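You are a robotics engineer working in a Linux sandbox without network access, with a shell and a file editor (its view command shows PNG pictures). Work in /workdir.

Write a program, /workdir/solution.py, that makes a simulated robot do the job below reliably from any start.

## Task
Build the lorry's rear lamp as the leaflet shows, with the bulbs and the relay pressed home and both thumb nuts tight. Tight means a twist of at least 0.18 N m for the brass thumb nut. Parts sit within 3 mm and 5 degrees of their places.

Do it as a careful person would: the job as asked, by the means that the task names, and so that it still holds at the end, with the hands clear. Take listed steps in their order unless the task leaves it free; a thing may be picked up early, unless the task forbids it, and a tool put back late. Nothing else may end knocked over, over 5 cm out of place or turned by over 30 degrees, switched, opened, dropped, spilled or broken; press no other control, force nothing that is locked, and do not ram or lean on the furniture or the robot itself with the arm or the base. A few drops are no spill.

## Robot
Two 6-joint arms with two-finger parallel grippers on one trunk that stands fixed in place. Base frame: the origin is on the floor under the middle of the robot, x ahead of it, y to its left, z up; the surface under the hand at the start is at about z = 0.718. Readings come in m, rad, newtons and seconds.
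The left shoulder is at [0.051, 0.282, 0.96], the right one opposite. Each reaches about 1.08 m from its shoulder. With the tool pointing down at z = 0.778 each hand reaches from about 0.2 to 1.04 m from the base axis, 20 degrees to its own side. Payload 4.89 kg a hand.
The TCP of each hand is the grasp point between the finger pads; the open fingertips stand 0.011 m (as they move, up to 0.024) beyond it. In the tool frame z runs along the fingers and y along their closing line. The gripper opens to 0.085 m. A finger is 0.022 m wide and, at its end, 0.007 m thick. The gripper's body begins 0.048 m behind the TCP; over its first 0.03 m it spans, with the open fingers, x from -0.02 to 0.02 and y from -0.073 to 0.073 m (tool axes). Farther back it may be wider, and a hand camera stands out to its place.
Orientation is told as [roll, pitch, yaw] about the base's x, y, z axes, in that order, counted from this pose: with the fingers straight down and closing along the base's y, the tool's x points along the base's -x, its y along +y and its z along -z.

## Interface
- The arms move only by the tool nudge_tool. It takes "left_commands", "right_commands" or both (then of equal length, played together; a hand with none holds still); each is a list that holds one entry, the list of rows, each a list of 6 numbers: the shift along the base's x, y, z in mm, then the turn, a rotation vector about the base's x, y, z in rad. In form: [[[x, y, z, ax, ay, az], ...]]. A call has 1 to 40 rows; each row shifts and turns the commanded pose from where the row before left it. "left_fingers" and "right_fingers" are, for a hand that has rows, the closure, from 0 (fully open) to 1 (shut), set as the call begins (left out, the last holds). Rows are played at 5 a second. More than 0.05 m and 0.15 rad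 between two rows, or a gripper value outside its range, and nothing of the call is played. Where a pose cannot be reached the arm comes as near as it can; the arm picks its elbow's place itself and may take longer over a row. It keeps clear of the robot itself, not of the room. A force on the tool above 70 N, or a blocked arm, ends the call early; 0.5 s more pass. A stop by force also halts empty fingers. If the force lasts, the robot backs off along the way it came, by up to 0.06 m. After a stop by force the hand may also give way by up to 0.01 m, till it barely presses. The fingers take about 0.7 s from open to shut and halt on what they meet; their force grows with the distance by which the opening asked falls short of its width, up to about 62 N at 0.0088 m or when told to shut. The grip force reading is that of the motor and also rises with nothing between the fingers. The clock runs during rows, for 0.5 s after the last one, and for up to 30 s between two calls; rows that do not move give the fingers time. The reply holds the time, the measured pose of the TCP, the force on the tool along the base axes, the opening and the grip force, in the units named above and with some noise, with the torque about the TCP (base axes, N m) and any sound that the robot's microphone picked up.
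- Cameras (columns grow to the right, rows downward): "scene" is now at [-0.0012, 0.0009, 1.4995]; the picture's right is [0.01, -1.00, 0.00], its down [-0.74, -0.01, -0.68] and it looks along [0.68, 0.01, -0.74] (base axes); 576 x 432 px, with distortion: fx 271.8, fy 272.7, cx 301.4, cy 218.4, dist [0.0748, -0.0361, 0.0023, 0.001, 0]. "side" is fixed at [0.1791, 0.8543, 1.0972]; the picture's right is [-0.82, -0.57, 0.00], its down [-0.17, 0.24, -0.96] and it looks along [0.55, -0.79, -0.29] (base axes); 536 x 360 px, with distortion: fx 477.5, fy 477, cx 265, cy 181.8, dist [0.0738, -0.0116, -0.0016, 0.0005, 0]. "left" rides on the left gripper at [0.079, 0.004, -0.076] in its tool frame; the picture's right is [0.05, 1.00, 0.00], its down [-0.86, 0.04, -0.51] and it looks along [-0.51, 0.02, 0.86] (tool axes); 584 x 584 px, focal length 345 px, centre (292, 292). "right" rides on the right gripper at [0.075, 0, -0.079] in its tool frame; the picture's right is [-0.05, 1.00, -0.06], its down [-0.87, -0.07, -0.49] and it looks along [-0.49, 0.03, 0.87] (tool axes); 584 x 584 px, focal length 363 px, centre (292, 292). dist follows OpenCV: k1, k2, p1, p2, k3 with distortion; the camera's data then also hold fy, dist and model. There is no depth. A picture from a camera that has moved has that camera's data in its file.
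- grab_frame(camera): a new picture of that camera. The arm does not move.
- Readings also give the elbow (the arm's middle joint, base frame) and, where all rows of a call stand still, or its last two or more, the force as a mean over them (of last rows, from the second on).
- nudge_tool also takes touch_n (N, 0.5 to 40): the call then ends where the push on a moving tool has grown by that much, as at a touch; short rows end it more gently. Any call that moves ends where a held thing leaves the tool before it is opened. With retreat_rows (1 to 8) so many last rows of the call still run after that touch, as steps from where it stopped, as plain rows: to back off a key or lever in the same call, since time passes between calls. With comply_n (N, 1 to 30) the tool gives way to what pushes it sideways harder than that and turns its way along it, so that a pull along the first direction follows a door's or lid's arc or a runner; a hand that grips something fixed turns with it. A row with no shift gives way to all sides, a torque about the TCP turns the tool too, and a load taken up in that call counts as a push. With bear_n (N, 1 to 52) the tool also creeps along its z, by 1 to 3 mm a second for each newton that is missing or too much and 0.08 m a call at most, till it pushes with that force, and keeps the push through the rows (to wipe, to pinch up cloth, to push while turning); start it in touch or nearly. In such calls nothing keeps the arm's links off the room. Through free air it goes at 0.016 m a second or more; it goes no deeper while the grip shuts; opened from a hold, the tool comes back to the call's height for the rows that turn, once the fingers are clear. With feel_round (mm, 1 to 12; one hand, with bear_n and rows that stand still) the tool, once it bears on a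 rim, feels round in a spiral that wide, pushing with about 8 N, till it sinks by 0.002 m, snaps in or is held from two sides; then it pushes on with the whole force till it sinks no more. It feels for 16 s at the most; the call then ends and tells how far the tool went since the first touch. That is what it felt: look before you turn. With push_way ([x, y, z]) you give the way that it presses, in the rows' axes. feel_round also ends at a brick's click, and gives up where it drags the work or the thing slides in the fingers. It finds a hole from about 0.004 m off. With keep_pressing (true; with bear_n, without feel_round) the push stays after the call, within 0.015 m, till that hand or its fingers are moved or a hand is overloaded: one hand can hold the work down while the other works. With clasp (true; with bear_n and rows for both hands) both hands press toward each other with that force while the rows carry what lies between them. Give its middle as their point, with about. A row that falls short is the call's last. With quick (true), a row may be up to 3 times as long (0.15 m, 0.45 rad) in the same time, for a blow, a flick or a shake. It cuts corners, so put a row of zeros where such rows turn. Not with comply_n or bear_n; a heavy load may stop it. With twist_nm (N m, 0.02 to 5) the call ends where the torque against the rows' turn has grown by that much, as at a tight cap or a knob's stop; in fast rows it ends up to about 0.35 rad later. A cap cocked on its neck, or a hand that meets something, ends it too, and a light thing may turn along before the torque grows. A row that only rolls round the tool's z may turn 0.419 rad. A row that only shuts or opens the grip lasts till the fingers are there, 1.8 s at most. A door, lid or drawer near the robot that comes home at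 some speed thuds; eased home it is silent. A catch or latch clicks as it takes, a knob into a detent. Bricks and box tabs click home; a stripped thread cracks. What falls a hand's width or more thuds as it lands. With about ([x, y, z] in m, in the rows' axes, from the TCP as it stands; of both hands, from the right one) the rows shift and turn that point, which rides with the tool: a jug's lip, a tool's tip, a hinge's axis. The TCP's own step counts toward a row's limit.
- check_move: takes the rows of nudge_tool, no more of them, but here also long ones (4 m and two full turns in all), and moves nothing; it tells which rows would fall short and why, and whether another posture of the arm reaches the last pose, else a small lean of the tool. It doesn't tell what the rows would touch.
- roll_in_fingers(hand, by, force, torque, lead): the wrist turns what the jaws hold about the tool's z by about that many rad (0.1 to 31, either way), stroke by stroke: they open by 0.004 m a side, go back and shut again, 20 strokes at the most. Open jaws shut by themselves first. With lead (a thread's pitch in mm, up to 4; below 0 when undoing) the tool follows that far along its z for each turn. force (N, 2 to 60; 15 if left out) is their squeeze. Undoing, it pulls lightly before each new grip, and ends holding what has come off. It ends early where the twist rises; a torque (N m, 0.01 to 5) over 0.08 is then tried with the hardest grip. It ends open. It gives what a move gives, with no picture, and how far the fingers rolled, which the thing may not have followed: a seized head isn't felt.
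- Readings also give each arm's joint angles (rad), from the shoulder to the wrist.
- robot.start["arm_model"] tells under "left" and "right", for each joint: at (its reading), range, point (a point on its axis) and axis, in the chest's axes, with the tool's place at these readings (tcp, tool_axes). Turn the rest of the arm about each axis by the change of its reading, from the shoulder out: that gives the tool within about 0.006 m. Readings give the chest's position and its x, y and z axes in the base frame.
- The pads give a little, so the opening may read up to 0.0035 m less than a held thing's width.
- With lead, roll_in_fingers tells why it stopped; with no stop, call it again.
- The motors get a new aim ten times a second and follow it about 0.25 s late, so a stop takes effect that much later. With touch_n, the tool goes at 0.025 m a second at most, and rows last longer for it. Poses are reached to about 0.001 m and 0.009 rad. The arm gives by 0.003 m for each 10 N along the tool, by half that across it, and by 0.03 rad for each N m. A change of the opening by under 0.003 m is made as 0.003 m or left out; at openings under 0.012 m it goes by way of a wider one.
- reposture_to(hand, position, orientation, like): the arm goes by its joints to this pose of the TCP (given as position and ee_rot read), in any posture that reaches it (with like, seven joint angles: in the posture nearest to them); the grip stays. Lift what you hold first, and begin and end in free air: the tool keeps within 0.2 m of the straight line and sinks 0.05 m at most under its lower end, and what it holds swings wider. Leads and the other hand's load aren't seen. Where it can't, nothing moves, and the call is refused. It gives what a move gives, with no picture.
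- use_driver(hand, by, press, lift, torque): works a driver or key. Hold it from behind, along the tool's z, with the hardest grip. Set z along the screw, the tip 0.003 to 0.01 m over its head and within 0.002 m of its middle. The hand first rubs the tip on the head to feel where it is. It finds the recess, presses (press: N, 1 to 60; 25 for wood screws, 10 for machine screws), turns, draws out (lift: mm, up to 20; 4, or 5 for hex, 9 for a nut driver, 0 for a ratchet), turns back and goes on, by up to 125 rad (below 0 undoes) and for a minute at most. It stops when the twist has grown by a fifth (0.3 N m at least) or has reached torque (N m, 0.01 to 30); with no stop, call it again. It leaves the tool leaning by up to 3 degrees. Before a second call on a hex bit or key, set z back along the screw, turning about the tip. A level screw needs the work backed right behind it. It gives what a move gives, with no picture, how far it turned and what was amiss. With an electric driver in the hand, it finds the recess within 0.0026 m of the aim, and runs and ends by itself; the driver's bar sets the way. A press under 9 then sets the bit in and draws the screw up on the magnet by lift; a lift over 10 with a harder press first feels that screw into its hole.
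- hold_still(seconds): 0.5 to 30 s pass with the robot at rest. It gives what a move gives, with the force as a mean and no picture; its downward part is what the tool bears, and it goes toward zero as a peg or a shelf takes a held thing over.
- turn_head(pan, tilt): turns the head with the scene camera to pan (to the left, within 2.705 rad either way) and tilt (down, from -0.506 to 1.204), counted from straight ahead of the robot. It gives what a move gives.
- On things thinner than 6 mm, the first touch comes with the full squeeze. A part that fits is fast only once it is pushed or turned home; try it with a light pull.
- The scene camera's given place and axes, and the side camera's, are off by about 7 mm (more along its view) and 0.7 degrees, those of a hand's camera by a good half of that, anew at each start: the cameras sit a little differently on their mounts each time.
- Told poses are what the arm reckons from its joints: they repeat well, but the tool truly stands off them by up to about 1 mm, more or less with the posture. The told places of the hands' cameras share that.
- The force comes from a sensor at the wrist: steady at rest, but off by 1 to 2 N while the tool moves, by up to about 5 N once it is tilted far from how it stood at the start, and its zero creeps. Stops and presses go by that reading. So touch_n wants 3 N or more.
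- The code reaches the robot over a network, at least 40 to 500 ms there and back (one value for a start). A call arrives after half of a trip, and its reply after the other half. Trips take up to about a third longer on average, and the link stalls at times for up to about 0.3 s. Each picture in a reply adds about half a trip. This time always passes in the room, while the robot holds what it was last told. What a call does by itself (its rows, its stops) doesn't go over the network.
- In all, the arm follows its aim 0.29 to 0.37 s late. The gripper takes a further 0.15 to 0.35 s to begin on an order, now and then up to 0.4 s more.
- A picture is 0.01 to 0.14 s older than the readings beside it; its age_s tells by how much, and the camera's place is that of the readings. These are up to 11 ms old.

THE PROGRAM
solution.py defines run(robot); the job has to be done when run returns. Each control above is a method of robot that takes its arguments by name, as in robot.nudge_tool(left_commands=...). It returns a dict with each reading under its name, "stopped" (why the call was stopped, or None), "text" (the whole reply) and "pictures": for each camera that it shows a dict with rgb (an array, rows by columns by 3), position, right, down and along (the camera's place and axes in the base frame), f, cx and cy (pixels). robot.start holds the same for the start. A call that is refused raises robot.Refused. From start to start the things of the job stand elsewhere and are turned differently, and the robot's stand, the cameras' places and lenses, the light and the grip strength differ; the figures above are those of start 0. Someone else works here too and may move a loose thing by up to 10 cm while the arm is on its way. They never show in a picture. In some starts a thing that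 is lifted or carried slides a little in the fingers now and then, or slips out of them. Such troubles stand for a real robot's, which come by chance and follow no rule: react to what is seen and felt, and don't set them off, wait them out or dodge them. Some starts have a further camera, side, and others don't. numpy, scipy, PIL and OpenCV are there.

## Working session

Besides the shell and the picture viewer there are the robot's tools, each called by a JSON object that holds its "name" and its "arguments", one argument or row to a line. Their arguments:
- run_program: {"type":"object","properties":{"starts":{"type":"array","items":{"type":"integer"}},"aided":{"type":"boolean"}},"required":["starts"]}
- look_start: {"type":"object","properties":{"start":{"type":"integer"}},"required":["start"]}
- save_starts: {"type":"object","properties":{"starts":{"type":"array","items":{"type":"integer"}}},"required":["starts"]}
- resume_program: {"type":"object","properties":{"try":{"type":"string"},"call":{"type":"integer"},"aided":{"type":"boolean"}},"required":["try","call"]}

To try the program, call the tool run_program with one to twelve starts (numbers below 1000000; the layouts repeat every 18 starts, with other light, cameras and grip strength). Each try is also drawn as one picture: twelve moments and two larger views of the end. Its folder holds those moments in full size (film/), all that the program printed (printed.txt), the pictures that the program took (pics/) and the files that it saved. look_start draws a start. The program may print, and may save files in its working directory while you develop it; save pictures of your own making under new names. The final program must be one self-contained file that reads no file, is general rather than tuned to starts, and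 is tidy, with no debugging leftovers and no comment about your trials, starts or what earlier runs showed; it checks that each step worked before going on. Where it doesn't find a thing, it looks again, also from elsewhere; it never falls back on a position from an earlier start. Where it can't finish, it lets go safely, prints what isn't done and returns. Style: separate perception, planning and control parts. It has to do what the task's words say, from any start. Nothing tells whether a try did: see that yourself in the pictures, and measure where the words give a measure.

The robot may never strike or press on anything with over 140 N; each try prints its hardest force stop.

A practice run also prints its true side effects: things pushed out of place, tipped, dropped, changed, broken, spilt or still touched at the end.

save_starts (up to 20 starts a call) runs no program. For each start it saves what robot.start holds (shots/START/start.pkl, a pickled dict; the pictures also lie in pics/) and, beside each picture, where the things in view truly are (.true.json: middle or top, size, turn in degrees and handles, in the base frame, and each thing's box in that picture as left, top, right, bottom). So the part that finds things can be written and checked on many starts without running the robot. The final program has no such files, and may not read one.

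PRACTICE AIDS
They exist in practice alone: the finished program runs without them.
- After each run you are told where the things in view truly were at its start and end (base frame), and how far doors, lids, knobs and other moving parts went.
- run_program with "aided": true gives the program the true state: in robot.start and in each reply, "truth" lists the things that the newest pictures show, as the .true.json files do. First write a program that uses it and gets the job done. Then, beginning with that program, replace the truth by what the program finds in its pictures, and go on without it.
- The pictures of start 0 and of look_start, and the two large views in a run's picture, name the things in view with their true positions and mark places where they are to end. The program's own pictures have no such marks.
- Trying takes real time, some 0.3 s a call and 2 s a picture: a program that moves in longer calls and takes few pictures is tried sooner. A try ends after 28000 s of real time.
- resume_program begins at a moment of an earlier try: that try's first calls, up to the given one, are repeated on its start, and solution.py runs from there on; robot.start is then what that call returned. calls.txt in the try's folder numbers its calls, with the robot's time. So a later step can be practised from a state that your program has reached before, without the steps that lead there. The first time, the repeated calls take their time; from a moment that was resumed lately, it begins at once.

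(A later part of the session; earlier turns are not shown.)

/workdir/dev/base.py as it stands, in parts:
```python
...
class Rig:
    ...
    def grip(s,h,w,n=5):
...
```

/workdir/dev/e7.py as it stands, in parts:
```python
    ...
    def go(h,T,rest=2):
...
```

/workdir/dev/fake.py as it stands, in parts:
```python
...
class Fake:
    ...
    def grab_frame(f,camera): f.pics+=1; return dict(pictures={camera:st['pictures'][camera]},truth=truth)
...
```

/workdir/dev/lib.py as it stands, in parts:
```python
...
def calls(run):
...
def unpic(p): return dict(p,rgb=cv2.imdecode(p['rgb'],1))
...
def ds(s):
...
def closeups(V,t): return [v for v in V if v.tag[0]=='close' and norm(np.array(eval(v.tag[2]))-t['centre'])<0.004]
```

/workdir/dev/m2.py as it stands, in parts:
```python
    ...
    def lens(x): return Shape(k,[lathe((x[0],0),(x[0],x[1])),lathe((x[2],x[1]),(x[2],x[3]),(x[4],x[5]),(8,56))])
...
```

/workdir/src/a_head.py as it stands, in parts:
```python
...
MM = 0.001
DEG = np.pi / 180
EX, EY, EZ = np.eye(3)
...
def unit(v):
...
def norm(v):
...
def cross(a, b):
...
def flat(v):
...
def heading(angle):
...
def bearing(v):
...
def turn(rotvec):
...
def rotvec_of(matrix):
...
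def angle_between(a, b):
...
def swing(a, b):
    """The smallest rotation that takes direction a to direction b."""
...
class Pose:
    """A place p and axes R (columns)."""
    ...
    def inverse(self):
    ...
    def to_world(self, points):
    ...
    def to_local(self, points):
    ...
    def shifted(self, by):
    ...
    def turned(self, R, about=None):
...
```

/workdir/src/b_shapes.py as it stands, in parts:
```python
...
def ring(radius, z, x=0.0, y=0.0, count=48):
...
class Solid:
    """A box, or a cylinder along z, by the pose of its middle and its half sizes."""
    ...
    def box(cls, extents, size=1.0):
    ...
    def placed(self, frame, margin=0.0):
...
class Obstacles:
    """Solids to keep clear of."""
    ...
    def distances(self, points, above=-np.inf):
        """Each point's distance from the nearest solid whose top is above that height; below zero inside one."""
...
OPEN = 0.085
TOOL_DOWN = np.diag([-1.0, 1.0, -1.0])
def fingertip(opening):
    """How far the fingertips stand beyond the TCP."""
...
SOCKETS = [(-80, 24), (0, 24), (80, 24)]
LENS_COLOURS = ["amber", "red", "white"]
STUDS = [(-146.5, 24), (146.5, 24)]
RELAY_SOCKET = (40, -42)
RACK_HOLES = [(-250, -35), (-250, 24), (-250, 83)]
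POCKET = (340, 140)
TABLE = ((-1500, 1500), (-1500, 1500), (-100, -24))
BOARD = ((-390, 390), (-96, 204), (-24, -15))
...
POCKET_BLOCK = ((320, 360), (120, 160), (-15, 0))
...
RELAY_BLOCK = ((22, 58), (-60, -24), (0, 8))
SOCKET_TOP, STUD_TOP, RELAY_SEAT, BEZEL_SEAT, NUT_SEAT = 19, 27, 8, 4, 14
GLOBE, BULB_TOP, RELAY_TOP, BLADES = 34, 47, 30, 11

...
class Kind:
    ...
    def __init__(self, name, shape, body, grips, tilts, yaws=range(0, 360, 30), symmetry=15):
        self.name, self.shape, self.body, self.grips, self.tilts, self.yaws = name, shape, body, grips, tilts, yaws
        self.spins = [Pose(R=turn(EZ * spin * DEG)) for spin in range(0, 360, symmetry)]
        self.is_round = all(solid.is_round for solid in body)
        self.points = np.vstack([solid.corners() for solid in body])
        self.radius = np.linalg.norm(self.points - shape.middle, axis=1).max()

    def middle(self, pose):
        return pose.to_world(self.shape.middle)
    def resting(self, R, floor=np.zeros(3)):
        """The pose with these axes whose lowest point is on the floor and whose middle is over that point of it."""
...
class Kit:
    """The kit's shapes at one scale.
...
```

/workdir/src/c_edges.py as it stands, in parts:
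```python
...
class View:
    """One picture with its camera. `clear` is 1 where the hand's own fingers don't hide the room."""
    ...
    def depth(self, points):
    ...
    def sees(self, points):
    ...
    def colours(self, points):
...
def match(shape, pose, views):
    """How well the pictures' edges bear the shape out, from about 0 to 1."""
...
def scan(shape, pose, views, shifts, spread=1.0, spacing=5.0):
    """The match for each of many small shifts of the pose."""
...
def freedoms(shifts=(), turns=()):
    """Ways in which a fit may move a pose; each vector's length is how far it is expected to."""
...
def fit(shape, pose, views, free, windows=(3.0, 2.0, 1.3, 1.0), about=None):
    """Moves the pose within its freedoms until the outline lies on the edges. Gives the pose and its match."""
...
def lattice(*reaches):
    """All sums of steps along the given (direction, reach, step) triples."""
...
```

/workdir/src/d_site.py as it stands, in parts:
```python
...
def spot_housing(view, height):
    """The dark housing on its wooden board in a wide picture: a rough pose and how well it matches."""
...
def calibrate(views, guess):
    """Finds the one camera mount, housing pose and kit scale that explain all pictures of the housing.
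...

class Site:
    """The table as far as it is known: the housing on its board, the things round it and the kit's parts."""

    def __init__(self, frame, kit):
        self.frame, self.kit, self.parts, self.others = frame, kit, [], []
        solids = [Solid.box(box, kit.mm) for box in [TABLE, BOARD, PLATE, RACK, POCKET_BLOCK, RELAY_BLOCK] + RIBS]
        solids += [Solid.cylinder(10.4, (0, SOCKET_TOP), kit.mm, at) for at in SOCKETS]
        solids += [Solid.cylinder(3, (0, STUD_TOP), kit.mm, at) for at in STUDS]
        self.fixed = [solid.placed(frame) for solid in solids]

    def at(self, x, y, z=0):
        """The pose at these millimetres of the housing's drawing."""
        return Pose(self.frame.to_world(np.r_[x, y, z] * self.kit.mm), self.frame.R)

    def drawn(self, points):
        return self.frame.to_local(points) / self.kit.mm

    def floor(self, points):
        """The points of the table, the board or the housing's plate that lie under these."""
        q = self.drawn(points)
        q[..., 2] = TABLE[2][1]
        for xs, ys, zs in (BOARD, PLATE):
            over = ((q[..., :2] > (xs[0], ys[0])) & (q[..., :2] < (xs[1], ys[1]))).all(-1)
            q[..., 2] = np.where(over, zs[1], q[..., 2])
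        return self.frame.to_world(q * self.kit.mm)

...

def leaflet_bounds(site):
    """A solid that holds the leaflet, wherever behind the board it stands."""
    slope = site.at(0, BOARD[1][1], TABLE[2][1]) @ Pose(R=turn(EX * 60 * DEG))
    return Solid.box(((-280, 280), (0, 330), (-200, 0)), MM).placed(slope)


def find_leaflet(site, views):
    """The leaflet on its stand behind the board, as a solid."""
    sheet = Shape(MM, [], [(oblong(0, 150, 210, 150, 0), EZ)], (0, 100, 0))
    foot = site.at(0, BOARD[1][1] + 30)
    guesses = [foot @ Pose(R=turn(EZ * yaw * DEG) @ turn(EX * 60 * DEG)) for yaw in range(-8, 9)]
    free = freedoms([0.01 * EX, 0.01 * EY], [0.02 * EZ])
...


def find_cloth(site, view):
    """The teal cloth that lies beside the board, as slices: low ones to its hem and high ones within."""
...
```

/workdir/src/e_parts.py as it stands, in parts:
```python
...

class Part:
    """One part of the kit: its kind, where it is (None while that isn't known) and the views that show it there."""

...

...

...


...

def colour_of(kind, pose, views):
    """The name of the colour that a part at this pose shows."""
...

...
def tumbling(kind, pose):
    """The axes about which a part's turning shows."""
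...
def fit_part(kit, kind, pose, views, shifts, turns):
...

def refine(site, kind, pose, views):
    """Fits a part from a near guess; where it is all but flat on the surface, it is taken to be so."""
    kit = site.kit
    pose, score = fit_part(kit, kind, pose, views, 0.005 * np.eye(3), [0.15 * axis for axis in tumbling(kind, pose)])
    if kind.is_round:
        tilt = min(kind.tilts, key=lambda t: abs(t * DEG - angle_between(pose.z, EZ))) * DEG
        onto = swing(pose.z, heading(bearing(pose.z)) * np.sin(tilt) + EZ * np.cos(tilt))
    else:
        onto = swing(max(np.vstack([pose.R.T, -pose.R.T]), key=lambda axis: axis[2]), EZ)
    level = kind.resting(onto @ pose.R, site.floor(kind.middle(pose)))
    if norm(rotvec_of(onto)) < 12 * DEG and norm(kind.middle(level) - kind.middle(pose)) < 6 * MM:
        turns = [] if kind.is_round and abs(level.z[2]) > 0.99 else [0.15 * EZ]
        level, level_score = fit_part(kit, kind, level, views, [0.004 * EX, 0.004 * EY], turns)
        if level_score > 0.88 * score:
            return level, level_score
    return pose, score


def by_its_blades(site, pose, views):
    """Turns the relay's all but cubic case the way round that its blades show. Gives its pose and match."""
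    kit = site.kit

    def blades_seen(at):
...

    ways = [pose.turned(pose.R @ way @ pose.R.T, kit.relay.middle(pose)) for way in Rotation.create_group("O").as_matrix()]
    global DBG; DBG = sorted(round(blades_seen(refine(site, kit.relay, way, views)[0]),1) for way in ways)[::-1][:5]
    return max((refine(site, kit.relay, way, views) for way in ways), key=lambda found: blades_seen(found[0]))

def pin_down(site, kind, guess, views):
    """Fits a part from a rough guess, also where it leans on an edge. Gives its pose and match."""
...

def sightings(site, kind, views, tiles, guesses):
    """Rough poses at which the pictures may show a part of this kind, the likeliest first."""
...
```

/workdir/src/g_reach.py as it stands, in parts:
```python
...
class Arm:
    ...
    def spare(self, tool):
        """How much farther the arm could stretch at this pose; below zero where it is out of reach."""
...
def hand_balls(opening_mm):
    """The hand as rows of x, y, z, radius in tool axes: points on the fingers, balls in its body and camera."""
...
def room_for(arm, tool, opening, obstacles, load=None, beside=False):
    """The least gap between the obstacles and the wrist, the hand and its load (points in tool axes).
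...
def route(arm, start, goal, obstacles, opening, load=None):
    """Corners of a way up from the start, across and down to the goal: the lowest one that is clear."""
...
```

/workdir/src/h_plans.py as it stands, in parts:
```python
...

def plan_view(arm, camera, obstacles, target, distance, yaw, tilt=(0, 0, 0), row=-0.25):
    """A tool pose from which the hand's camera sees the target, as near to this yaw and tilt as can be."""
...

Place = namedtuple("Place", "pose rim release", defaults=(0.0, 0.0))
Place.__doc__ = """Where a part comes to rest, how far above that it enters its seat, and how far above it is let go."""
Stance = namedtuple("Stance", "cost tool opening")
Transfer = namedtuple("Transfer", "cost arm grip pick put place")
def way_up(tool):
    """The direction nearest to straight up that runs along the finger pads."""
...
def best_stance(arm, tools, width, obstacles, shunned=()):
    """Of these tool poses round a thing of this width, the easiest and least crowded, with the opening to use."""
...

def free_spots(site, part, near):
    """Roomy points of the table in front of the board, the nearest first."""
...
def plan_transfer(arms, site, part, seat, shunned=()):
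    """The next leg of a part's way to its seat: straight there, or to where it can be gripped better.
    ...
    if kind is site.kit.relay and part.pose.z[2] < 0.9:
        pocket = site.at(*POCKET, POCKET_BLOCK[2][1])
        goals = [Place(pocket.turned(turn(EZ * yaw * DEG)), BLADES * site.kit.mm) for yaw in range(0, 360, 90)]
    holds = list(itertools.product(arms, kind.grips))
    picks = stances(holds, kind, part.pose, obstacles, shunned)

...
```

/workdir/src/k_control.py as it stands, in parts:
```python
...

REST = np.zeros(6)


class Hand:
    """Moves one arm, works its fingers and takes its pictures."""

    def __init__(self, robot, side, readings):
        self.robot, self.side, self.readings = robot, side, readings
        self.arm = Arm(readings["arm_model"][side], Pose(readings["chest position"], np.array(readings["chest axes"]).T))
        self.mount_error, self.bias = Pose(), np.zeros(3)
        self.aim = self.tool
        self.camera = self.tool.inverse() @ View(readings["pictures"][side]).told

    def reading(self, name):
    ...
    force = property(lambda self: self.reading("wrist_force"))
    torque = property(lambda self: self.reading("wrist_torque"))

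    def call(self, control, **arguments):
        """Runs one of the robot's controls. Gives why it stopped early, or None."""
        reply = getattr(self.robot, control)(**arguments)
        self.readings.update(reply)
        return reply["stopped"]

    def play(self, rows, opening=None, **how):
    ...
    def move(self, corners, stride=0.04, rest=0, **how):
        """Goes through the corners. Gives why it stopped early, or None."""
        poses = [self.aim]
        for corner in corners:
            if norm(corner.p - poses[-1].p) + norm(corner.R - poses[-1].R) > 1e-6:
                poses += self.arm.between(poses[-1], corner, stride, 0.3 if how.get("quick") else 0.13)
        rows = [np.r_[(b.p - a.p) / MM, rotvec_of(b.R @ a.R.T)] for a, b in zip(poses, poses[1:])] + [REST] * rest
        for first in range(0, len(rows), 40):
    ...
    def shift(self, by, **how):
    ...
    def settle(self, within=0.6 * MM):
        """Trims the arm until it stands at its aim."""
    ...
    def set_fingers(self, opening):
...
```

```bash
cd /workdir && python3 - <<'E'
p='src/b_shapes.py'; s=open(p).read()
s=s.replace("SOCKET_TOP, STUD_TOP, RELAY_SEAT, BEZEL_SEAT, NUT_SEAT = 19, 27, 8, 4, 14","SOCKET_TOP, STUD_TOP, THREAD_TOP, RELAY_SEAT, BEZEL_SEAT, NUT_SEAT = 19, 27, 20.7, 8, 4, 14")
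s=s.replace("GLOBE, BULB_TOP, RELAY_TOP, BLADES = 34, 47, 30, 11","GLOBE, BULB_TOP, RELAY_TOP, BLADES, SNAP = 34, 47, 30, 11, 2.5")
s=s.replace('''        self.radius = np.linalg.norm(self.points - shape.middle, axis=1).max()
''','''        self.radius = np.linalg.norm(self.points - shape.middle, axis=1).max()
        self.height = self.points[:, 2].max()
''')
open(p,'w').write(s)

p='src/h_plans.py'; s=open(p).read()
a=s.index('Place = namedtuple'); b=s.index('Stance = namedtuple')
s=s[:a]+s[b:]
s=s.replace('''        pocket = site.at(*POCKET, POCKET_BLOCK[2][1])
        goals = [Place(pocket.turned(turn(EZ * yaw * DEG)), BLADES * site.kit.mm) for yaw in range(0, 360, 90)]
''','''        goals = [Place(pocket.turned(turn(EZ * yaw * DEG)), BLADES * site.kit.mm)
                 for pocket in site.holders[kind] for yaw in range(0, 360, 90)]
''')
s+='''

def clear_of(tool, kind, pose):
    """The pose on the way up from a grip at which the fingertips are well above the part."""
    top = pose.to_world(kind.points)[:, 2].max()
    tips = tool.to_world(hand_balls(0)[:, :3])[:, 2].min()
    return tool.shifted(way_up(tool) * (top - tips + 0.016))


def aligned(arm, tool, kind, held, goal, opening, obstacles):
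    """The tool pose nearest to this one that brings a part, as it now sits in the hand, to its goal; or None."""
    now = tool @ held
    target = Pose(goal.p, swing(now.z, goal.z) @ now.R if kind.is_round else goal.R)
    for spin in sorted(kind.spins, key=lambda spin: -spin.x[0]):
        option = target @ spin @ held.inverse()
        if arm.spare(option) > -0.005 and room_for(arm, option, opening, obstacles) > -1.5 * MM:
            return option
    return None
'''
open(p,'w').write(s)

p='src/d_site.py'; s=open(p).read()
s=s.replace('''class Site:
''','''class Place:
    """Where a part comes to rest, how far above that it enters its seat, and how far above it is let go."""

    def __init__(self, pose, rim=0.0, release=0.0):
        self.pose, self.rim, self.release = pose, rim, release


class Site:
''')
s=s.replace('''        self.fixed = [solid.placed(frame) for solid in solids]
''','''        self.fixed = [solid.placed(frame) for solid in solids]

        def seats(spots, height, rim, release=0.0):
            return [Place(self.at(*spot, height), (rim - height) * kit.mm, release) for spot in spots]

        self.seats = {kit.reflector: seats(SOCKETS, 0, SOCKET_TOP),
                      kit.bulb: seats(SOCKETS, SNAP, SOCKET_TOP, 7.5 * MM),
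                      kit.lens: seats(SOCKETS, 0, kit.reflector.height / kit.mm),
                      kit.bezel: seats(SOCKETS[1:2], BEZEL_SEAT, kit.lens.height / kit.mm),
                      kit.nut: seats(STUDS, THREAD_TOP, STUD_TOP),
                      kit.relay: seats([RELAY_SOCKET], RELAY_SEAT + SNAP, RELAY_SEAT + BLADES)}
        self.holders = {kit.bulb: [self.at(*hole, -12) for hole in RACK_HOLES], kit.relay: [self.at(*POCKET)]}

    def sockets(self, kind):
        """The poses at which something holds a part of this kind upright."""
        return self.holders.get(kind, []) + [seat.pose for seat in self.seats[kind]]
''')
open(p,'w').write(s)

p='src/e_parts.py'; s=open(p).read()
a=s.index('class Part:'); b=s.index('def colour_of')
s=s[:a]+'''CONVINCING = {"reflector": 0.19, "bulb": 0.19, "lens": 0.25, "bezel": 0.25, "thumb nut": 0.38, "relay": 0.2}


class Part:
    """One part of the kit: its kind, where it is (None while that isn't known) and the views that show it there."""

    def __init__(self, kind, colour=None):
        self.kind, self.colour = kind, colour
        self.pose, self.views, self.seated = None, [], False

    middle = property(lambda self: self.kind.middle(self.pose))

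    def solids(self):
        return [solid.placed(self.pose, 0 if self.seated else MM) for solid in self.kind.body] if self.pose else []

    def is_at(self, pose):
        skews = [norm(rotvec_of(self.pose.R.T @ (pose @ spin).R)) for spin in self.kind.spins]
        skew = angle_between(self.pose.z, pose.z) if self.kind.is_round else min(skews)
        return norm(self.middle - self.kind.middle(pose)) < 3.5 * MM and skew < 6 * DEG


def best_views(views, point, radius, count, obstacles=None):
    """Those views that show this point and what lies round it, the nearest and steepest first."""
    def shows(view):
        if view.depth(point) < 0.05 or not view.sees(point):
            return False
        sight = point + np.arange(0.012, 0.16, 0.008)[:, None] * unit(view.eye.p - point)
        return obstacles is None or obstacles.distances(sight).min() > 0

    def merit(view):
        way = view.eye.p - point
        return view.sees(point + ring(radius, 0, count=12)).mean() ** 2 * unit(way)[2] / norm(way)

    return list(itertools.islice(filter(shows, sorted(views, key=merit, reverse=True)), count))


'''+s[b:]
a=s.index('def refine('); b=s.index('def by_its_blades')
s=s[:a]+'''def refine(site, kind, pose, views):
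    """Fits a part from a near guess; where it is all but flat on the surface or in a socket, it is taken to be so."""
    kit = site.kit
    pose, score = fit_part(kit, kind, pose, views, 0.005 * np.eye(3), [0.15 * axis for axis in tumbling(kind, pose)])
    middle = kind.middle(pose)
    if kind.is_round:
        tilt = min(kind.tilts, key=lambda t: abs(t * DEG - angle_between(pose.z, EZ))) * DEG
        onto = swing(pose.z, heading(bearing(pose.z)) * np.sin(tilt) + EZ * np.cos(tilt))
    else:
        onto = swing(max(np.vstack([pose.R.T, -pose.R.T]), key=lambda axis: axis[2]), EZ)
    tidy = [Pose(socket.p, swing(pose.z, EZ) @ pose.R) for socket in site.sockets(kind) if pose.z[2] > 0.8]
    tidy += [kind.resting(onto @ pose.R, site.floor(middle))] * int(norm(rotvec_of(onto)) < 12 * DEG)
    for level in tidy:
        if norm(kind.middle(level) - middle) < 6 * MM:
            turns = [] if kind.is_round and abs(level.z[2]) > 0.99 else [0.15 * EZ]
            level, level_score = fit_part(kit, kind, level, views, [0.004 * EX, 0.004 * EY], turns)
            if level_score > 0.85 * score:
                return level, level_score
    return pose, score


'''+s[b:]
s=s.replace("    global DBG; DBG = sorted(round(blades_seen(refine(site, kit.relay, way, views)[0]),1) for way in ways)[::-1][:5]\n","")
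s=s.replace('''    ways = [pose.turned(pose.R @ way @ pose.R.T, kit.relay.middle(pose)) for way in Rotation.create_group("O").as_matrix()]
''','''    ways = [pose.turned(pose.R @ way @ pose.R.T, kit.relay.middle(pose))
            for way in Rotation.create_group("O").as_matrix()]
''')
a=s.index('def sightings(')
s=s[:a]+'''def examine(site, part, views):
    """A part's pose as close views show it, or None if they don't show it where it was thought to be."""
    pose, score = pin_down(site, part.kind, part.pose, views)
    if part.kind is site.kit.relay and all(norm(pose.p - socket.p) > 6 * MM for socket in site.sockets(part.kind)):
        pose, score = by_its_blades(site, pose, views)
    if score > CONVINCING[part.kind.name] and part.colour in (None, colour_of(part.kind, pose, views)):
        return pose
    return None


def sightings(site, kind, views, tiles, guesses):
    """Rough poses at which the pictures may show a part of this kind, the likeliest first."""
    square = lattice((site.frame.x, 0.049, 0.003), (site.frame.y, 0.049, 0.003))
    side, found = round(len(square) ** 0.5), []
    for tile in tiles:
        shown, shifts = best_views(views, tile, 0.065, 2), site.floor(tile + square) - tile
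        poses = [guess.shifted(tile) for guess in guesses]
        scores = np.array([scan(kind.shape, pose, shown, shifts, 1.8, 7.0) for pose in poses])
        best = scores.max(0)
        peaks = (ndimage.maximum_filter(best.reshape(side, side), 11).ravel() == best) & (best > 0.04)
        found += [(best[i], poses[scores[:, i].argmax()].shifted(shifts[i])) for i in np.flatnonzero(peaks)]
    return [pose for _, pose in sorted(found, key=lambda sighting: -sighting[0])]


def shine(pose, views):
    """The contrast on a bulb's cap, from 0 to 1."""
    points = pose.to_world(lattice((EX, 0.005, 0.001), (EY, 0.005, 0.001), (EZ, 0.006, 0.002)) + 0.01 * EZ)
    dark, light = np.array([np.percentile(view.colours(points).mean(1), (8, 92)) for view in views]).T
    return float(np.median((light - dark) / (light + 10)))


def find_parts(site, parts, views, tiles, tilts, ruled_out=()):
    """Searches the tiles for these parts, all of one kind, and notes where they are likely to be."""
    kit, kind, obstacles, spots, fits = site.kit, parts[0].kind, site.obstacles(), list(ruled_out), []
    rests = kind.rests(tilts)
    if kind is kit.bezel:
        rests = [rest.shifted(EZ * 8 * kit.mm) for rest in rests]
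    holders = site.holders.get(kind, [])
    for guess in holders + sightings(site, kind, views, tiles, rests):
        spot = kind.middle(guess)
        if obstacles.distances(spot[None])[0] < -2 * MM or any(norm(spot - other) < 0.012 for other in spots):
            continue
        shown = best_views(views, spot, kind.radius, 3, obstacles)
        if shown and any(part.colour in (None, colour_of(kind, guess, shown)) for part in parts):
            pose, score = pin_down(site, kind, guess, shown)
            fits.append((score * (0.5 + shine(pose, shown) if kind is kit.bulb else 1), pose, shown))
            spots.append(spot)
            if len(fits) > len(holders) + 2 * len(parts) + 3:
                break
    for score, pose, shown in sorted(fits, key=lambda found: -found[0]):
        colour = colour_of(kind, pose, shown)
        part = next((part for part in parts if not part.pose and part.colour in (None, colour)), None)
        is_free = site.obstacles().distances(kind.middle(pose)[None])[0] > -2 * MM
        if part and is_free and score > 0.8 * CONVINCING[kind.name]:
            part.pose, part.views = pose, shown


def seen_at(kit, kind, pose, view):
    """Whether one picture shows a part within about two millimetres of this pose."""
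    shape = kit.globe if kind is kit.bulb else kind.shape
    ray = unit(kind.middle(pose) - view.eye.p)
    across = unit(cross(ray, view.eye.y))
    found, score = fit(shape, pose, [view], freedoms([0.002 * across, 0.002 * cross(ray, across)]))
    return score > 0.6 * CONVINCING[kind.name] and norm(found.p - pose.p) < 2.2 * MM


def in_the_hand(kind, held, view):
    """A held part's pose in tool axes: as it was, unless the picture shows that it has slid or swung."""
    tool, pose = view.tool, view.tool @ held
    pinch = tool.to_world(0.015 * EZ)
    guesses = [pose.turned(turn(tool.y * angle * DEG), pinch) for angle in range(-32, 33, 8)]
    shifts = lattice((tool.x, 0.014, 0.0012), (tool.z, 0.014, 0.0012))
    free = freedoms([0.002 * tool.x, 0.001 * tool.y, 0.002 * tool.z], [0.05 * tool.y])
    _, staying = fit(kind.shape, pose, [view], freedoms([0.001 * tool.y, 0.001 * view.eye.y]), (1.5, 1.0))
    moved, moving = search(kind.shape, guesses, [view], shifts, free, spread=1.8)
    return tool.inverse() @ moved if moving > 1.25 * staying + 0.06 else held
'''
open(p,'w').write(s)

p='src/k_control.py'; s=open(p).read()
s=s.replace('''REST = np.zeros(6)

''','''REST = np.zeros(6)
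SQUEEZE = 5 * MM
TABLE_HEIGHT = 0.72


class Mishap(Exception):
    """A move didn't go as planned; it is worth looking and trying again."""


class Trouble(Exception):
    """The job can't go on."""

''')
s=s.replace("self.mount_error, self.bias = Pose(), np.zeros(3)","self.mount_error, self.bias, self.heard = Pose(), np.zeros(3), \"\"\n        self.part = self.held = self.width = None")
s=s.replace('''        self.readings.update(reply)
''','''        self.readings.update(reply)
        self.heard = str(reply.get("heard") or "")
''')
s=s.replace('''    torque = property(lambda self: self.reading("wrist_torque"))
''','''    load = property(lambda self: self.held.to_world(self.part.kind.points) if self.part else None)
''')
s=s.replace('''    """Moves one arm, works its fingers and takes its pictures."""''','''    """Moves one arm, works its fingers and takes its pictures.

    `part` is what it holds, at the pose `held` in tool axes and with the fingers `width` apart.
    """''')
s=s.replace('''        poses = [self.aim]
        for corner in corners:
            if norm(corner.p - poses[-1].p) + norm(corner.R - poses[-1].R) > 1e-6:
''','''        poses = [self.aim]
        for corner in corners:
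            if norm(corner.p - poses[-1].p) + norm(corner.R - poses[-1].R) > 1e-6:
                poses += poses[1:][-1:]
''').replace('"""Goes through the corners. Gives','"""Goes through the corners, pausing at each. Gives')
s+='''

class Arms:
    """Both arms, of which one works while the other waits at its berth."""

    def __init__(self, robot):
        readings = dict(robot.start)
        self.hands = [Hand(robot, side, readings) for side in ("left", "right")]
        self.skyline = Obstacles([Solid.box(((0, 2), (-2, 2), (0, TABLE_HEIGHT + 0.1)))])
        self.working = None

    def hand_of(self, arm):
        return next(hand for hand in self.hands if hand.arm is arm)

    def nearest(self, point):
        return min(self.hands, key=lambda hand: norm(hand.arm.shoulder - point) - 0.08 * (hand is self.working))

    def park(self, hand):
        hand.move(route(hand.arm, hand.aim, hand.arm.berth, self.skyline, OPEN), 0.05, quick=True)

    def travel(self, hand, goal, obstacles, opening=None):
        """Takes a hand round the obstacles to a pose, gently if it holds something."""
        if self.working not in (None, hand):
            self.park(self.working)
        self.working = hand
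        corners = route(hand.arm, hand.aim, goal, obstacles, max(hand.opening, opening or 0), hand.load)
        if hand.part:
            stopped = hand.move(corners, 0.03, rest=1)
        else:
            stopped = hand.move(corners, 0.05, rest=1, opening=opening, quick=True)
        if stopped:
            raise Mishap(stopped)
'''
open(p,'w').write(s)
E
cat > src/m_scout.py <<'E'


class Scout:
    """Takes the cameras to where they are needed and keeps the site up to date."""

    # For the left hand: x and y in the housing's drawing, distance, yaw, tilts about the base's x and y, picture row.
    CALIBRATION = [(-20, 0, 0.30, 0, 0, 0, 0.0), (-20, 0, 0.25, 0, 0, -22, -0.25), (-20, 0, 0.25, 0, -25, 0, -0.25),
                   (-20, 0, 0.21, 0, 0, 0, -0.45), (-20, 0, 0.27, -80, 0, 0, -0.25), (-20, 0, 0.25, -150, 0, 0, -0.25),
                   (-20, 0, 0.25, -40, 0, 15, -0.25), (-20, 0, 0.25, 70, 0, 0, -0.25), (-30, -170, 0.35, 0, 0, 15, -0.2),
                   (-220, -120, 0.35, 0, 0, 15, -0.2), (-220, 80, 0.35, 0, 0, 15, -0.2)]
    SURVEY = [(-60, 130), (-60, -190), (-260, -170), (-430, -150), (-430, 50), (-250, 40), (-290, 240), (-440, 240)]

    def __init__(self, robot, arms):
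        self.robot, self.arms, self.site = robot, arms, None

    def look(self, hand, target, distance, yaw=0, tilt=(0, 0), row=-0.25):
        """A list of one view of the target, or of none if the hand can't get one."""
        mirror = hand.arm.outward[1]
        tool = plan_view(hand.arm, hand.camera, self.site, target, distance, mirror * yaw * DEG,
                         np.array([mirror * tilt[0], tilt[1], 0]) * DEG, row)
        if tool is None:
            return []
        self.arms.travel(hand, tool, self.site.skyline(), OPEN)
        return [hand.look()]

    def overview(self):
        """The head camera's picture and the housing's rough pose in it."""
        for head in (None, (0.0, 0.85), (0.25, 0.75), (-0.25, 0.95)):
            if head:
                self.robot.turn_head(pan=head[0], tilt=head[1])
            view = View(self.robot.grab_frame(camera="scene")["pictures"]["scene"])
            pose, score = spot_housing(view, TABLE_HEIGHT + 0.02)
            if score > 0.4:
                return view, pose
        raise Trouble("the lamp's housing is not to be seen")

    def measure_housing(self, hand):
        """Calibrates a hand's camera on the housing. Gives the housing's pose and the kit's scale."""
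        views, mirror = [], hand.arm.outward[1]
        for more in (0.0, 0.04):
            for x, y, distance, yaw, *tilt, row in self.CALIBRATION:
                views += self.look(hand, self.site.at(mirror * x, y).p, distance + more, yaw, tilt, row)
            hand.mount_error, pose, scale, scores = calibrate(views, self.site.frame)
            if (scores > 0.35).sum() >= 7:
                return pose, scale
        raise Trouble("the lamp's housing can't be measured")

    def set_up(self):
        """Finds the housing, what stands round it, and the parts."""
        for hand in self.arms.hands:
            self.arms.park(hand)
        overview, pose = self.overview()
        self.site, views = Site(pose, Kit(0.97)), []
        for hand in reversed(self.arms.hands):
            pose, scale = self.measure_housing(hand)
            if views:
                hand.bias = self.site.frame.p - pose.p
                hand.aim = hand.aim.shifted(hand.bias)
                yaw = bearing(pose.x + self.site.frame.x)
                pose, scale = Pose(self.site.frame.p, turn(EZ * yaw)), (scale + self.site.kit.scale) / 2
            self.site = Site(pose, Kit(scale))
            self.arms.skyline = self.site.skyline()
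            views += self.survey(hand)
        site = self.site
        site.others = [find_leaflet(site, best_views(views, site.at(0, 230).p, 0.2, 8))] + find_cloth(site, overview)
        self.find_missing(site.parts, views, self.tiles())
        return site

    def survey(self, hand, yaw=0):
        return [view for x, y in self.SURVEY
                for view in self.look(hand, self.site.at(hand.arm.outward[1] * x, y, -15).p, 0.3, yaw, (0, 15), -0.2)]

    def tiles(self):
        return self.site.floor(np.array([self.site.at(x, y).p for x in range(-495, 590, 90)
                                         for y in range(-300, 420, 90) if abs(x) > 160 or y < 250]))

    def find_missing(self, parts, views, tiles, ruled_out=()):
        """Searches for those of the parts whose place isn't known: first as they usually lie, then any way up."""
        for usual, kind in itertools.product((True, False), dict.fromkeys(part.kind for part in parts)):
            missing = [part for part in parts if part.kind is kind and not part.pose]
            tilts = kind.tilts[:1] if usual else kind.tilts[1:]
            if kind is self.site.kit.bezel:
                where = tiles[np.linalg.norm(tiles - self.site.at(0, 100).p, axis=1) < 0.16]
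            else:
                where = tiles
            if missing and tilts:
                find_parts(self.site, missing, views, where, tilts, ruled_out)

    def search(self, part, attempt, tried):
        """Looks for a part: first round where it last was, then all over the table."""
        tiles = self.tiles()
        if attempt < 2 and tried:
            hand, spot = self.arms.nearest(tried[0]), self.site.floor(tried[0])
            views = [view for yaw, tilt in ((-45, 15), (45, 15), (0, -10))
                     for view in self.look(hand, spot, 0.3, yaw + 50 * attempt, (0, tilt), -0.15)]
            tiles = tiles[np.linalg.norm(tiles - spot, axis=1) < 0.19]
        else:
            views = [view for hand in self.arms.hands for view in self.survey(hand, 30 * (attempt % 3 - 1))]
        self.find_missing([part], views, tiles, tried[1:])

    def inspect(self, part):
        """Measures a part from close by, and searches for it if it isn't where it was."""
        tried = []
        for attempt in range(5):
            if part.pose:
                tried.append(part.middle)
                hand, distance = self.arms.nearest(part.middle), 0.175 + 0.55 * part.kind.radius
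                part.views = (self.look(hand, part.middle, distance + 0.02, 45, (0, -15), -0.3)
                              + self.look(hand, part.middle, distance, -30, (0, 0), -0.3))[::-1]
                part.pose = examine(self.site, part, part.views) if part.views else None
                if part.pose:
                    return
            if attempt < 4:
                self.search(part, attempt, tried)
        raise Trouble(f"a {part.kind.name} is not to be found")
E
cat > src/n_fitter.py <<'E'


class Fitter:
    """Picks parts up, sets them in, presses them home and tightens them."""

    NUT_TORQUE = 0.3
    HARDEST_PRESS = 56.0

    def __init__(self, arms, scout):
        self.arms, self.scout, self.site, self.kit = arms, scout, scout.site, scout.site.kit

    def bring(self, part, seat):
        """Takes a part to its seat, with as many looks and new grips as that needs."""
        shunned, why = [], "it kept needing a new grip"
        for _ in range(9):
            try:
                self.scout.inspect(part)
                if part.is_at(seat.pose):
                    return
                plan = plan_transfer([hand.arm for hand in self.arms.hands], self.site, part, seat, shunned)
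                if plan is None:
                    raise Mishap("no grip has room")
                shunned.append(plan.pick.tool)
                hand = self.arms.hand_of(plan.arm)
                self.take(hand, part, plan)
                if self.set_down(hand, plan) and plan.place is seat:
                    return
            except Mishap as mishap:
                why = str(mishap)
                self.let_go()
        raise Trouble(f"a {part.kind.name} did not get to its seat: {why}")

    def take(self, hand, part, plan):
        """Grips a part, provided it still lies where it was seen."""
        tool, width = plan.pick.tool, plan.grip.width
        self.arms.travel(hand, clear_of(tool, part.kind, part.pose), self.site.obstacles(), plan.pick.opening)
        hand.settle()
        if not seen_at(self.kit, part.kind, part.pose, hand.look()):
            raise Mishap("it was no longer where it had been seen")
        if not hand.move([tool], 0.005, touch_n=5):
            hand.settle()
        miss = hand.tool.to_local(tool.p)
        if norm(miss) > 3 * MM:
            raise Mishap("the fingers did not get round it")
        hand.set_fingers(width - SQUEEZE)
        if abs(hand.opening - width) > 3 * MM:
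            hand.set_fingers(max(plan.pick.opening, hand.opening + 6 * MM))
            raise Mishap("the fingers did not close on it")
        hand.part, hand.width = part, hand.opening
        hand.held = plan.grip.pose.inverse().shifted(miss * (1, 0, 1))

    def check_hold(self, hand):
        if not hand.holds:
            raise Mishap("it slipped out of the fingers")

    def set_down(self, hand, plan):
        """Sets the held part in its place and lets go. Gives whether it is then seen there."""
        part, place, opening = hand.part, plan.place, plan.put.opening
        obstacles, goal = self.site.obstacles(part), plan.put.tool @ plan.grip.pose.inverse()
        tool, entry = goal @ hand.held.inverse(), EZ * (place.rim - place.release)
        self.arms.travel(hand, tool.shifted(entry + 0.016 * EZ), obstacles)
        for reach in (4, 6, 8):
            self.check_hold(hand)
            hand.held = in_the_hand(part.kind, hand.held, hand.look())
            tool = aligned(hand.arm, tool, part.kind, hand.held, goal, opening, obstacles)
            if tool is None:
                raise Mishap("it had swung in the fingers")
            if norm(tool.R - hand.aim.R) > 0.2:
                self.arms.travel(hand, tool.shifted(entry + 0.016 * EZ), obstacles)
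            if self.lower(hand, tool.shifted(-EZ * place.release), place.rim, reach):
                break
            hand.shift(EZ * (tool.p + entry + 0.016 * EZ - hand.aim.p), stride=0.008, rest=1)
        else:
            raise Mishap("it would not go in")
        hand.shift(EZ * (place.release + 0.5 * MM), stride=0.005)
        self.release(hand, opening, Pose(place.pose.p, goal.R))
        return place.rim > 0 and seen_at(self.kit, part.kind, part.pose, hand.look())

    def lower(self, hand, tool, rim, reach):
        """Lowers the held part till it rests, feeling for its seat if it lands short. Gives whether it got there."""
        def height():
            self.check_hold(hand)
            return (hand.tool.p - tool.p)[2]

        if not hand.move([tool.shifted(EZ * (rim + 0.005))], 0.005, touch_n=5):
            hand.settle()
        short = max(2.5 * MM, min(0.3 * rim, 5 * MM)) if rim else 0.02
        for _ in range(3):
            touched = hand.shift(-EZ * (height() + 0.008), stride=0.003, touch_n=5)
            before = height()
            if before < short:
                return bool(touched) or not rim
            hand.play([REST] * 2, bear_n=8, feel_round=reach, push_way=[0, 0, -1])
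            hand.aim = Pose(hand.tool.p, hand.aim.R)
            if before - height() < 1.5 * MM:
                break
        return False

    def release(self, hand, opening, pose):
        """Opens the fingers, notes the part's pose and lifts the hand clear of it."""
        part, hand.part = hand.part, None
        part.pose = pose
        hand.set_fingers(opening)
        hand.move([clear_of(hand.aim, part.kind, pose)], 0.012, rest=1)

    def let_go(self):
        """Frees the working hand: what it still holds is set down on the open table."""
        hand = self.arms.working
        if hand.part and hand.holds:
            pose = hand.aim @ hand.held
            rest = hand.part.kind.resting(pose.R, free_spots(self.site, hand.part, pose.p)[0])
            above = hand.aim.shifted(rest.p - pose.p + 0.02 * EZ)
            hand.move(route(hand.arm, hand.aim, above, self.site.obstacles(hand.part), hand.opening, hand.load), 0.03)
            if hand.holds:
                hand.shift(-0.035 * EZ, stride=0.004, touch_n=5)
        if hand.part:
            self.release(hand, hand.width + 0.01, hand.tool @ hand.held)
        else:
            hand.shift(way_up(hand.aim) * 0.03, stride=0.012)

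    def hover_over(self, point, width, part):
        """Brings an upright hand above a point that its fingertips are to reach. Gives the hand and that pose."""
        tools = [Pose(point + EZ * fingertip(width), turn(EZ * yaw * DEG) @ TOOL_DOWN) for yaw in range(0, 360, 15)]
        options = [(best_stance(hand.arm, tools, width, self.site.obstacles(part)), hand) for hand in self.arms.hands]
        stance, hand = min(options, key=lambda option: option[0].cost - (option[1] is self.arms.working))
        if not stance.tool:
            raise Trouble(f"there is no room for the hand at a {part.kind.name}")
        above = clear_of(stance.tool, part.kind, part.pose)
        self.arms.travel(hand, above, self.site.obstacles(), min(stance.opening, width + 0.01))
        hand.play([REST] * 3)
        hand.settle()
        return hand, stance.tool

    def press_home(self, part, seat):
        """Presses on a part's top with shut fingers, ever harder, till it snaps in."""
        hand, tool = self.hover_over(seat.pose.p + EZ * part.kind.height, 0.0, part)
        above, idle = hand.aim, hand.force[2]

        def feel_top():
            touched = hand.move([tool.shifted(-0.009 * EZ)], 0.002, touch_n=4)
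            return (hand.tool.p - tool.p)[2] if touched else -np.inf

        before, snapped = feel_top(), False
        if abs(before) > 4.5 * MM:
            raise Mishap("it did not stand in its socket")
        for _ in range(16):
            stopped = hand.shift(-0.0025 * EZ)
            snapped = any(sound in hand.heard for sound in ("snap", "click"))
            if stopped or snapped or hand.force[2] - idle > self.HARDEST_PRESS:
                break
        hand.move([above], 0.01, rest=1)
        if not snapped:
            after = feel_top()
            hand.move([above], 0.01, rest=1)
            if after > max(before, 0) - 0.6 * SNAP * self.kit.mm:
                raise Mishap("it did not snap home")
        part.pose = seat.pose.shifted(-EZ * SNAP * self.kit.mm)
        if not seen_at(self.kit, part.kind, part.pose, hand.look()):
            raise Mishap("it was not seen in its socket")

    def tighten(self, nut, seat):
        """Runs a thumb nut down its stud till it is tight on the bezel."""
        home = seat.pose.shifted(EZ * (NUT_SEAT - THREAD_TOP) * self.kit.mm)
        hand, tool = self.hover_over(home.p + EZ * 7 * self.kit.mm, nut.kind.grips[0].width, nut)
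        stopped = None
        for _ in range(6):
            upright = Pose(tool.p, swing(hand.aim.z, -EZ) @ hand.aim.R)
            if hand.move([upright], 0.004, touch_n=5) and norm(hand.tool.p - tool.p) > 3 * MM:
                raise Mishap("the fingers did not get round it")
            hand.settle()
            stopped = hand.call("roll_in_fingers", hand=hand.side, by=20, force=15, torque=self.NUT_TORQUE, lead=1.0)
            hand.aim = hand.tool
            if stopped:
                break
        hand.move([clear_of(hand.aim, nut.kind, seat.pose)], 0.012, rest=1)
        if "torque asked" not in (stopped or ""):
            raise Mishap("it did not come tight")
        if not seen_at(self.kit, nut.kind, home, hand.look()):
            raise Mishap("it was not seen down on the bezel")
        nut.pose = home
E
cat > src/z_job.py <<'E'


# ======================================================================================
# The job
# ======================================================================================

def leaflet_steps(site):
    """The steps in the leaflet's order, each as its name, the kind and colour of its part, and its seat."""
    for kind, seats in site.seats.items():
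        sides = {1: [""], 2: ["left ", "right "], 3: ["left ", "middle ", "right "]}[len(seats)]
        for index, seat in enumerate(seats):
            yield sides[index] + kind.name, kind, LENS_COLOURS[index] if kind is site.kit.lens else None, seat


def do_step(fitter, kind, colour, seat):
    """Fits one part, the one with most room round it, and makes it fast if it is to be."""
    site, kit, why = fitter.site, fitter.kit, None
    loose = [part for part in site.parts if part.kind is kind and not part.seated and colour in (None, part.colour)]
    part = max(loose, key=lambda part: elbow_room(site, part))
    fasten = {kit.bulb: fitter.press_home, kit.relay: fitter.press_home, kit.nut: fitter.tighten}.get(kind)
    for _ in range(3):
        try:
            fitter.bring(part, seat)
            if fasten:
                fasten(part, seat)
            part.seated = True
            return
        except Mishap as mishap:
            why = mishap
            fitter.let_go()
    raise Trouble(f"a {kind.name} is not fast: {why}")


def run(robot):
    arms, fitter, to_do = Arms(robot), None, ["the whole lamp"]
    try:
        scout = Scout(robot, arms)
        steps = list(leaflet_steps(scout.set_up()))
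        fitter, to_do = Fitter(arms, scout), [name for name, *_ in steps]
        for name, *step in steps:
            do_step(fitter, *step)
            to_do.remove(name)
    except (Trouble, Mishap, robot.Refused) as trouble:
        print(f"Stopped: {trouble}.")
        if fitter:
            fitter.let_go()
    if arms.working:
        arms.park(arms.working)
    print("Not done: " + ", ".join(to_do) + "." if to_do else "The lamp is built.")
E
python3 - <<'E'
p='/workdir/src/h_plans.py'; s=open(p).read()
a=s.index('def plan_view'); b=s.index('Stance = ')
s=s[:a]+'''def plan_view(arm, camera, site, target, distance, yaw, tilt, row):
    """A tool pose from which the hand's camera sees the target, as near to this distance, yaw and tilt as can be."""
    skyline, screens = site.skyline(), Obstacles(site.others)
    sideways = cross(unit(flat(target - arm.shoulder)), EZ)
    choices = itertools.product((0, 8, 16, 24, 32, 40, 50), (0, 20, -20, 40, -40, 65, -65, 90, -90, 130, -130),
                                (0, 15, 30, 50, 80))
    for lean, spin, farther in sorted(choices, key=lambda choice: 2 * choice[0] + abs(choice[1]) + 0.5 * choice[2]):
        R = turn(sideways * lean * DEG) @ turn(EZ * (yaw + spin * DEG)) @ turn(tilt) @ TOOL_DOWN
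        tool = Pose(target - R @ (unit(camera.R @ [0, row, 1]) * (distance + farther * MM) + camera.p), R)
        sight = np.linspace(target, tool.to_world(camera.p), 20)[5:]
        if arm.spare(tool) > 0 and room_for(arm, tool, OPEN, skyline) > 0.012 and screens.distances(sight).min() > 0.005:
            return tool
    return None


'''+s[b:]
s=s.replace('''def free_spots(''','''def elbow_room(site, part):
    """How far a part's middle is from the nearest thing beside it."""
    if not part.pose:
        return -1.0
    return site.obstacles(part).distances(part.middle[None], above=site.floor(part.middle)[2] + MM)[0]


def free_spots(''')
open(p,'w').write(s)
p='/workdir/src/d_site.py'; s=open(p).read()
a=s.index('def leaflet_bounds'); b=s.index('def find_leaflet')
s=s[:a]+s[b:]
s=s.replace('''        self.frame, self.kit, self.parts, self.others = frame, kit, [], []
''','''        self.frame, self.kit = frame, kit
        self.parts = ([Part(kit.bezel)] + [Part(kit.lens, colour) for colour in LENS_COLOURS] + [Part(kit.relay, "blue")]
                      + [Part(kind) for kind in [kit.reflector] * 3 + [kit.nut] * 2 + [kit.bulb] * 3])
        behind_board = self.at(0, BOARD[1][1], TABLE[2][1]) @ Pose(R=turn(EX * LEAFLET_SLOPE))
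        self.others = [Solid.box(((-280, 280), (0, 330), (-200, 0)), MM).placed(behind_board)]
''').replace("turn(EX * 60 * DEG)","turn(EX * LEAFLET_SLOPE)")
open(p,'w').write(s)
p='/workdir/src/b_shapes.py'; s=open(p).read()
s=s.replace("GLOBE, BULB_TOP,","LEAFLET_SLOPE = 60 * DEG\nGLOBE, BULB_TOP,",1); open(p,'w').write(s)
p='/workdir/src/k_control.py'; s=open(p).read()
s=s.replace('''    load = property(''','''    holds = property(lambda self: self.opening > self.width - 3 * MM and self.reading("gripper_force") > 6)
    load = property(''');open(p,'w').write(s)
E
cat > dev/t12.py <<'E'
exec(open('/workdir/dev/lib.py').read())
import time
MID={'bezel':5,'lens':28,'reflector':13,'relay':9.5,'thumb nut':7.5,'bulb':23.5}
for s in map(int,sys.argv[1:]):
    V,S,kit,T=ds(s); site=Site(S,kit); vs=[v for v in V if v.tag[0]!='close']; t0=time.time()
    sc=Scout(None,None); sc.site=site
    site.others=[find_leaflet(site,best_views(vs,site.at(0,230).p,0.2,8))]
    sc.find_missing(site.parts,vs,sc.tiles()); out=[]
    for p in site.parts:
        if not p.pose: out.append(p.kind.name+' MISSING'); continue
        m=p.pose.to_world([0,0,MID[p.kind.name]*kit.mm]); t=min(T,key=lambda t:norm(m-t['centre'])); o='%s e%.1f'%(p.kind.name[:3],norm(m-t['centre'])*1000)
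        cv=closeups(V,t)
        if cv:
            P=examine(site,p,cv); o+=' -> %.1f s%.2f t%d/%d'%(norm(P.to_world([0,0,MID[p.kind.name]*kit.mm])-t['centre'])*1000,match(p.kind.shape,P,cv),round(angle_between(P.z,EZ)/DEG),t['tilt']) if P else ' REJ'
        out.append(o)
    print(s,round(time.time()-t0),np.sort([match(kit.housing,S,[v]) for v in vs])[::-1][[0,8,14,16]],spot_housing(View(unpic(calls('010_start%d'%s)[-1][2]['pictures']['scene'])),0.74)[1],' | '.join(out))
E
(python3 dev/t12.py 1 2 3 > /tmp/a.txt 2>&1 &  python3 dev/t12.py 4 5 6 > /tmp/b.txt 2>&1; wait; cat /tmp/a.txt /tmp/b.txt)
```

```text
1 52 [0.74 0.7  0.67 0.64] 0.7570440769195557 bez e0.5 -> 0.7 s0.39 t0/0 | len e0.6 -> 0.7 s0.65 t0/0 | len e1.1 -> 0.9 s0.60 t9/9 | len e0.6 -> 0.5 s0.56 t0/0 | rel e6.9 -> 0.7 s0.75 t90/90 | ref e0.8 -> 0.2 s0.47 t0/0 | ref e11.8 -> 0.5 s0.34 t0/0 | ref e1.1 -> 0.7 s0.32 t0/0 | thu e0.8 -> 0.5 s0.57 t0/0 | thu e0.6 -> 0.6 s0.58 t0/0 | bul e1.2 -> 2.1 s0.37 t72/80 | bul e1.5 -> 1.2 s0.44 t80/80 | bul e1.4 -> 1.4 s0.27 t80/80
2 54 [0.75 0.69 0.64 0.62] 0.7127026319503784 bez e0.7 -> 0.4 s0.47 t0/0 | len e0.9 -> 1.0 s0.62 t0/0 | len e1.1 -> 1.0 s0.52 t0/0 | len e0.3 -> 0.5 s0.53 t9/9 | rel e8.1 -> 0.3 s0.76 t90/90 | ref e0.3 -> 0.2 s0.44 t0/0 | ref e0.5 -> 0.5 s0.42 t0/0 | ref e0.5 -> 0.8 s0.33 t0/0 | thu e0.9 -> 0.8 s0.60 t0/0 | thu e0.7 -> 0.6 s0.54 t2/0 | bul e1.7 -> 1.7 s0.39 t80/80 | bul e0.6 -> 0.7 s0.51 t82/80 | bul e0.9 -> 1.8 s0.41 t80/80
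3 48 [0.75 0.73 0.71 0.65] 0.7668625116348267 bez e1.2 -> 1.1 s0.41 t0/0 | len e1.0 -> 1.0 s0.63 t0/0 | len e1.0 -> 1.0 s0.54 t0/0 | len e1.3 -> 1.2 s0.63 t0/0 | rel e11.4 -> 3.7 s0.38 t76/90 | ref e0.8 -> 1.2 s0.43 t0/0 | ref e1.3 -> 1.2 s0.36 t0/0 | ref e1.5 -> 1.2 s0.42 t0/0 | thu e1.4 -> 0.9 s0.56 t0/0 | thu e1.1 -> 1.1 s0.49 t0/0 | bul e1.0 -> 1.9 s0.39 t80/80 | bul e4.2 -> 1.3 s0.37 t98/99 | bul e2.0 -> 1.8 s0.39 t80/81
4 51 [0.77 0.72 0.7  0.64] 0.740551769733429 bez e0.8 -> 0.9 s0.46 t0/0 | len e0.4 -> 0.4 s0.63 t0/0 | len e0.6 -> 0.6 s0.65 t13/13 | len e0.5 -> 0.4 s0.54 t0/0 | rel e0.5 -> 1.0 s0.42 t90/90 | ref e6.5 -> 0.6 s0.33 t0/0 | ref e0.9 -> 0.8 s0.43 t0/0 | ref e0.7 -> 1.8 s0.34 t17/15 | thu e0.8 -> 0.8 s0.52 t0/0 | thu e0.6 -> 0.6 s0.66 t0/0 | bul e0.5 -> 0.7 s0.42 t80/80 | bul e0.6 -> 1.0 s0.49 t80/80 | bul e1.3 -> 1.0 s0.26 t80/80
5 52 [0.77 0.74 0.72 0.71] 0.7540602684020996 bez e78.0 -> 77.9 s0.28 t1/0 | len e1.1 -> 1.0 s0.63 t0/0 | len e1.0 -> 1.0 s0.59 t0/0 | len e0.7 -> 1.0 s0.64 t12/11 | rel e10.6 -> 0.4 s0.48 t90/90 | ref e1.0 -> 0.8 s0.49 t12/12 | ref e0.4 -> 0.6 s0.51 t0/0 | ref e0.9 -> 0.7 s0.46 t0/0 | thu e1.2 -> 1.2 s0.63 t0/0 | thu e1.0 -> 1.1 s0.55 t0/0 | bul e0.7 -> 0.9 s0.52 t80/80 | bul e2.4 -> 1.1 s0.49 t80/80 | bul e0.8 -> 2.2 s0.45 t75/80
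6 51 [0.8  0.75 0.71 0.69] 0.7408751249313354 bez e76.9 REJ | len e0.8 -> 1.1 s0.69 t0/0 | len e0.6 -> 0.3 s0.57 t0/0 | len e0.9 -> 1.1 s0.63 t0/0 | rel e7.6 -> 1.0 s0.60 t90/90 | ref e0.7 -> 1.0 s0.41 t0/0 | ref e0.8 -> 0.6 s0.45 t0/0 | ref e0.7 -> 0.7 s0.47 t0/0 | thu e0.9 -> 0.9 s0.40 t0/0 | thu e1.2 -> 1.2 s0.49 t0/0 | bul e0.9 -> 0.6 s0.46 t80/80 | bul e0.9 -> 0.8 s0.43 t80/81 | bul e1.8 -> 1.4 s0.39 t80/80
```

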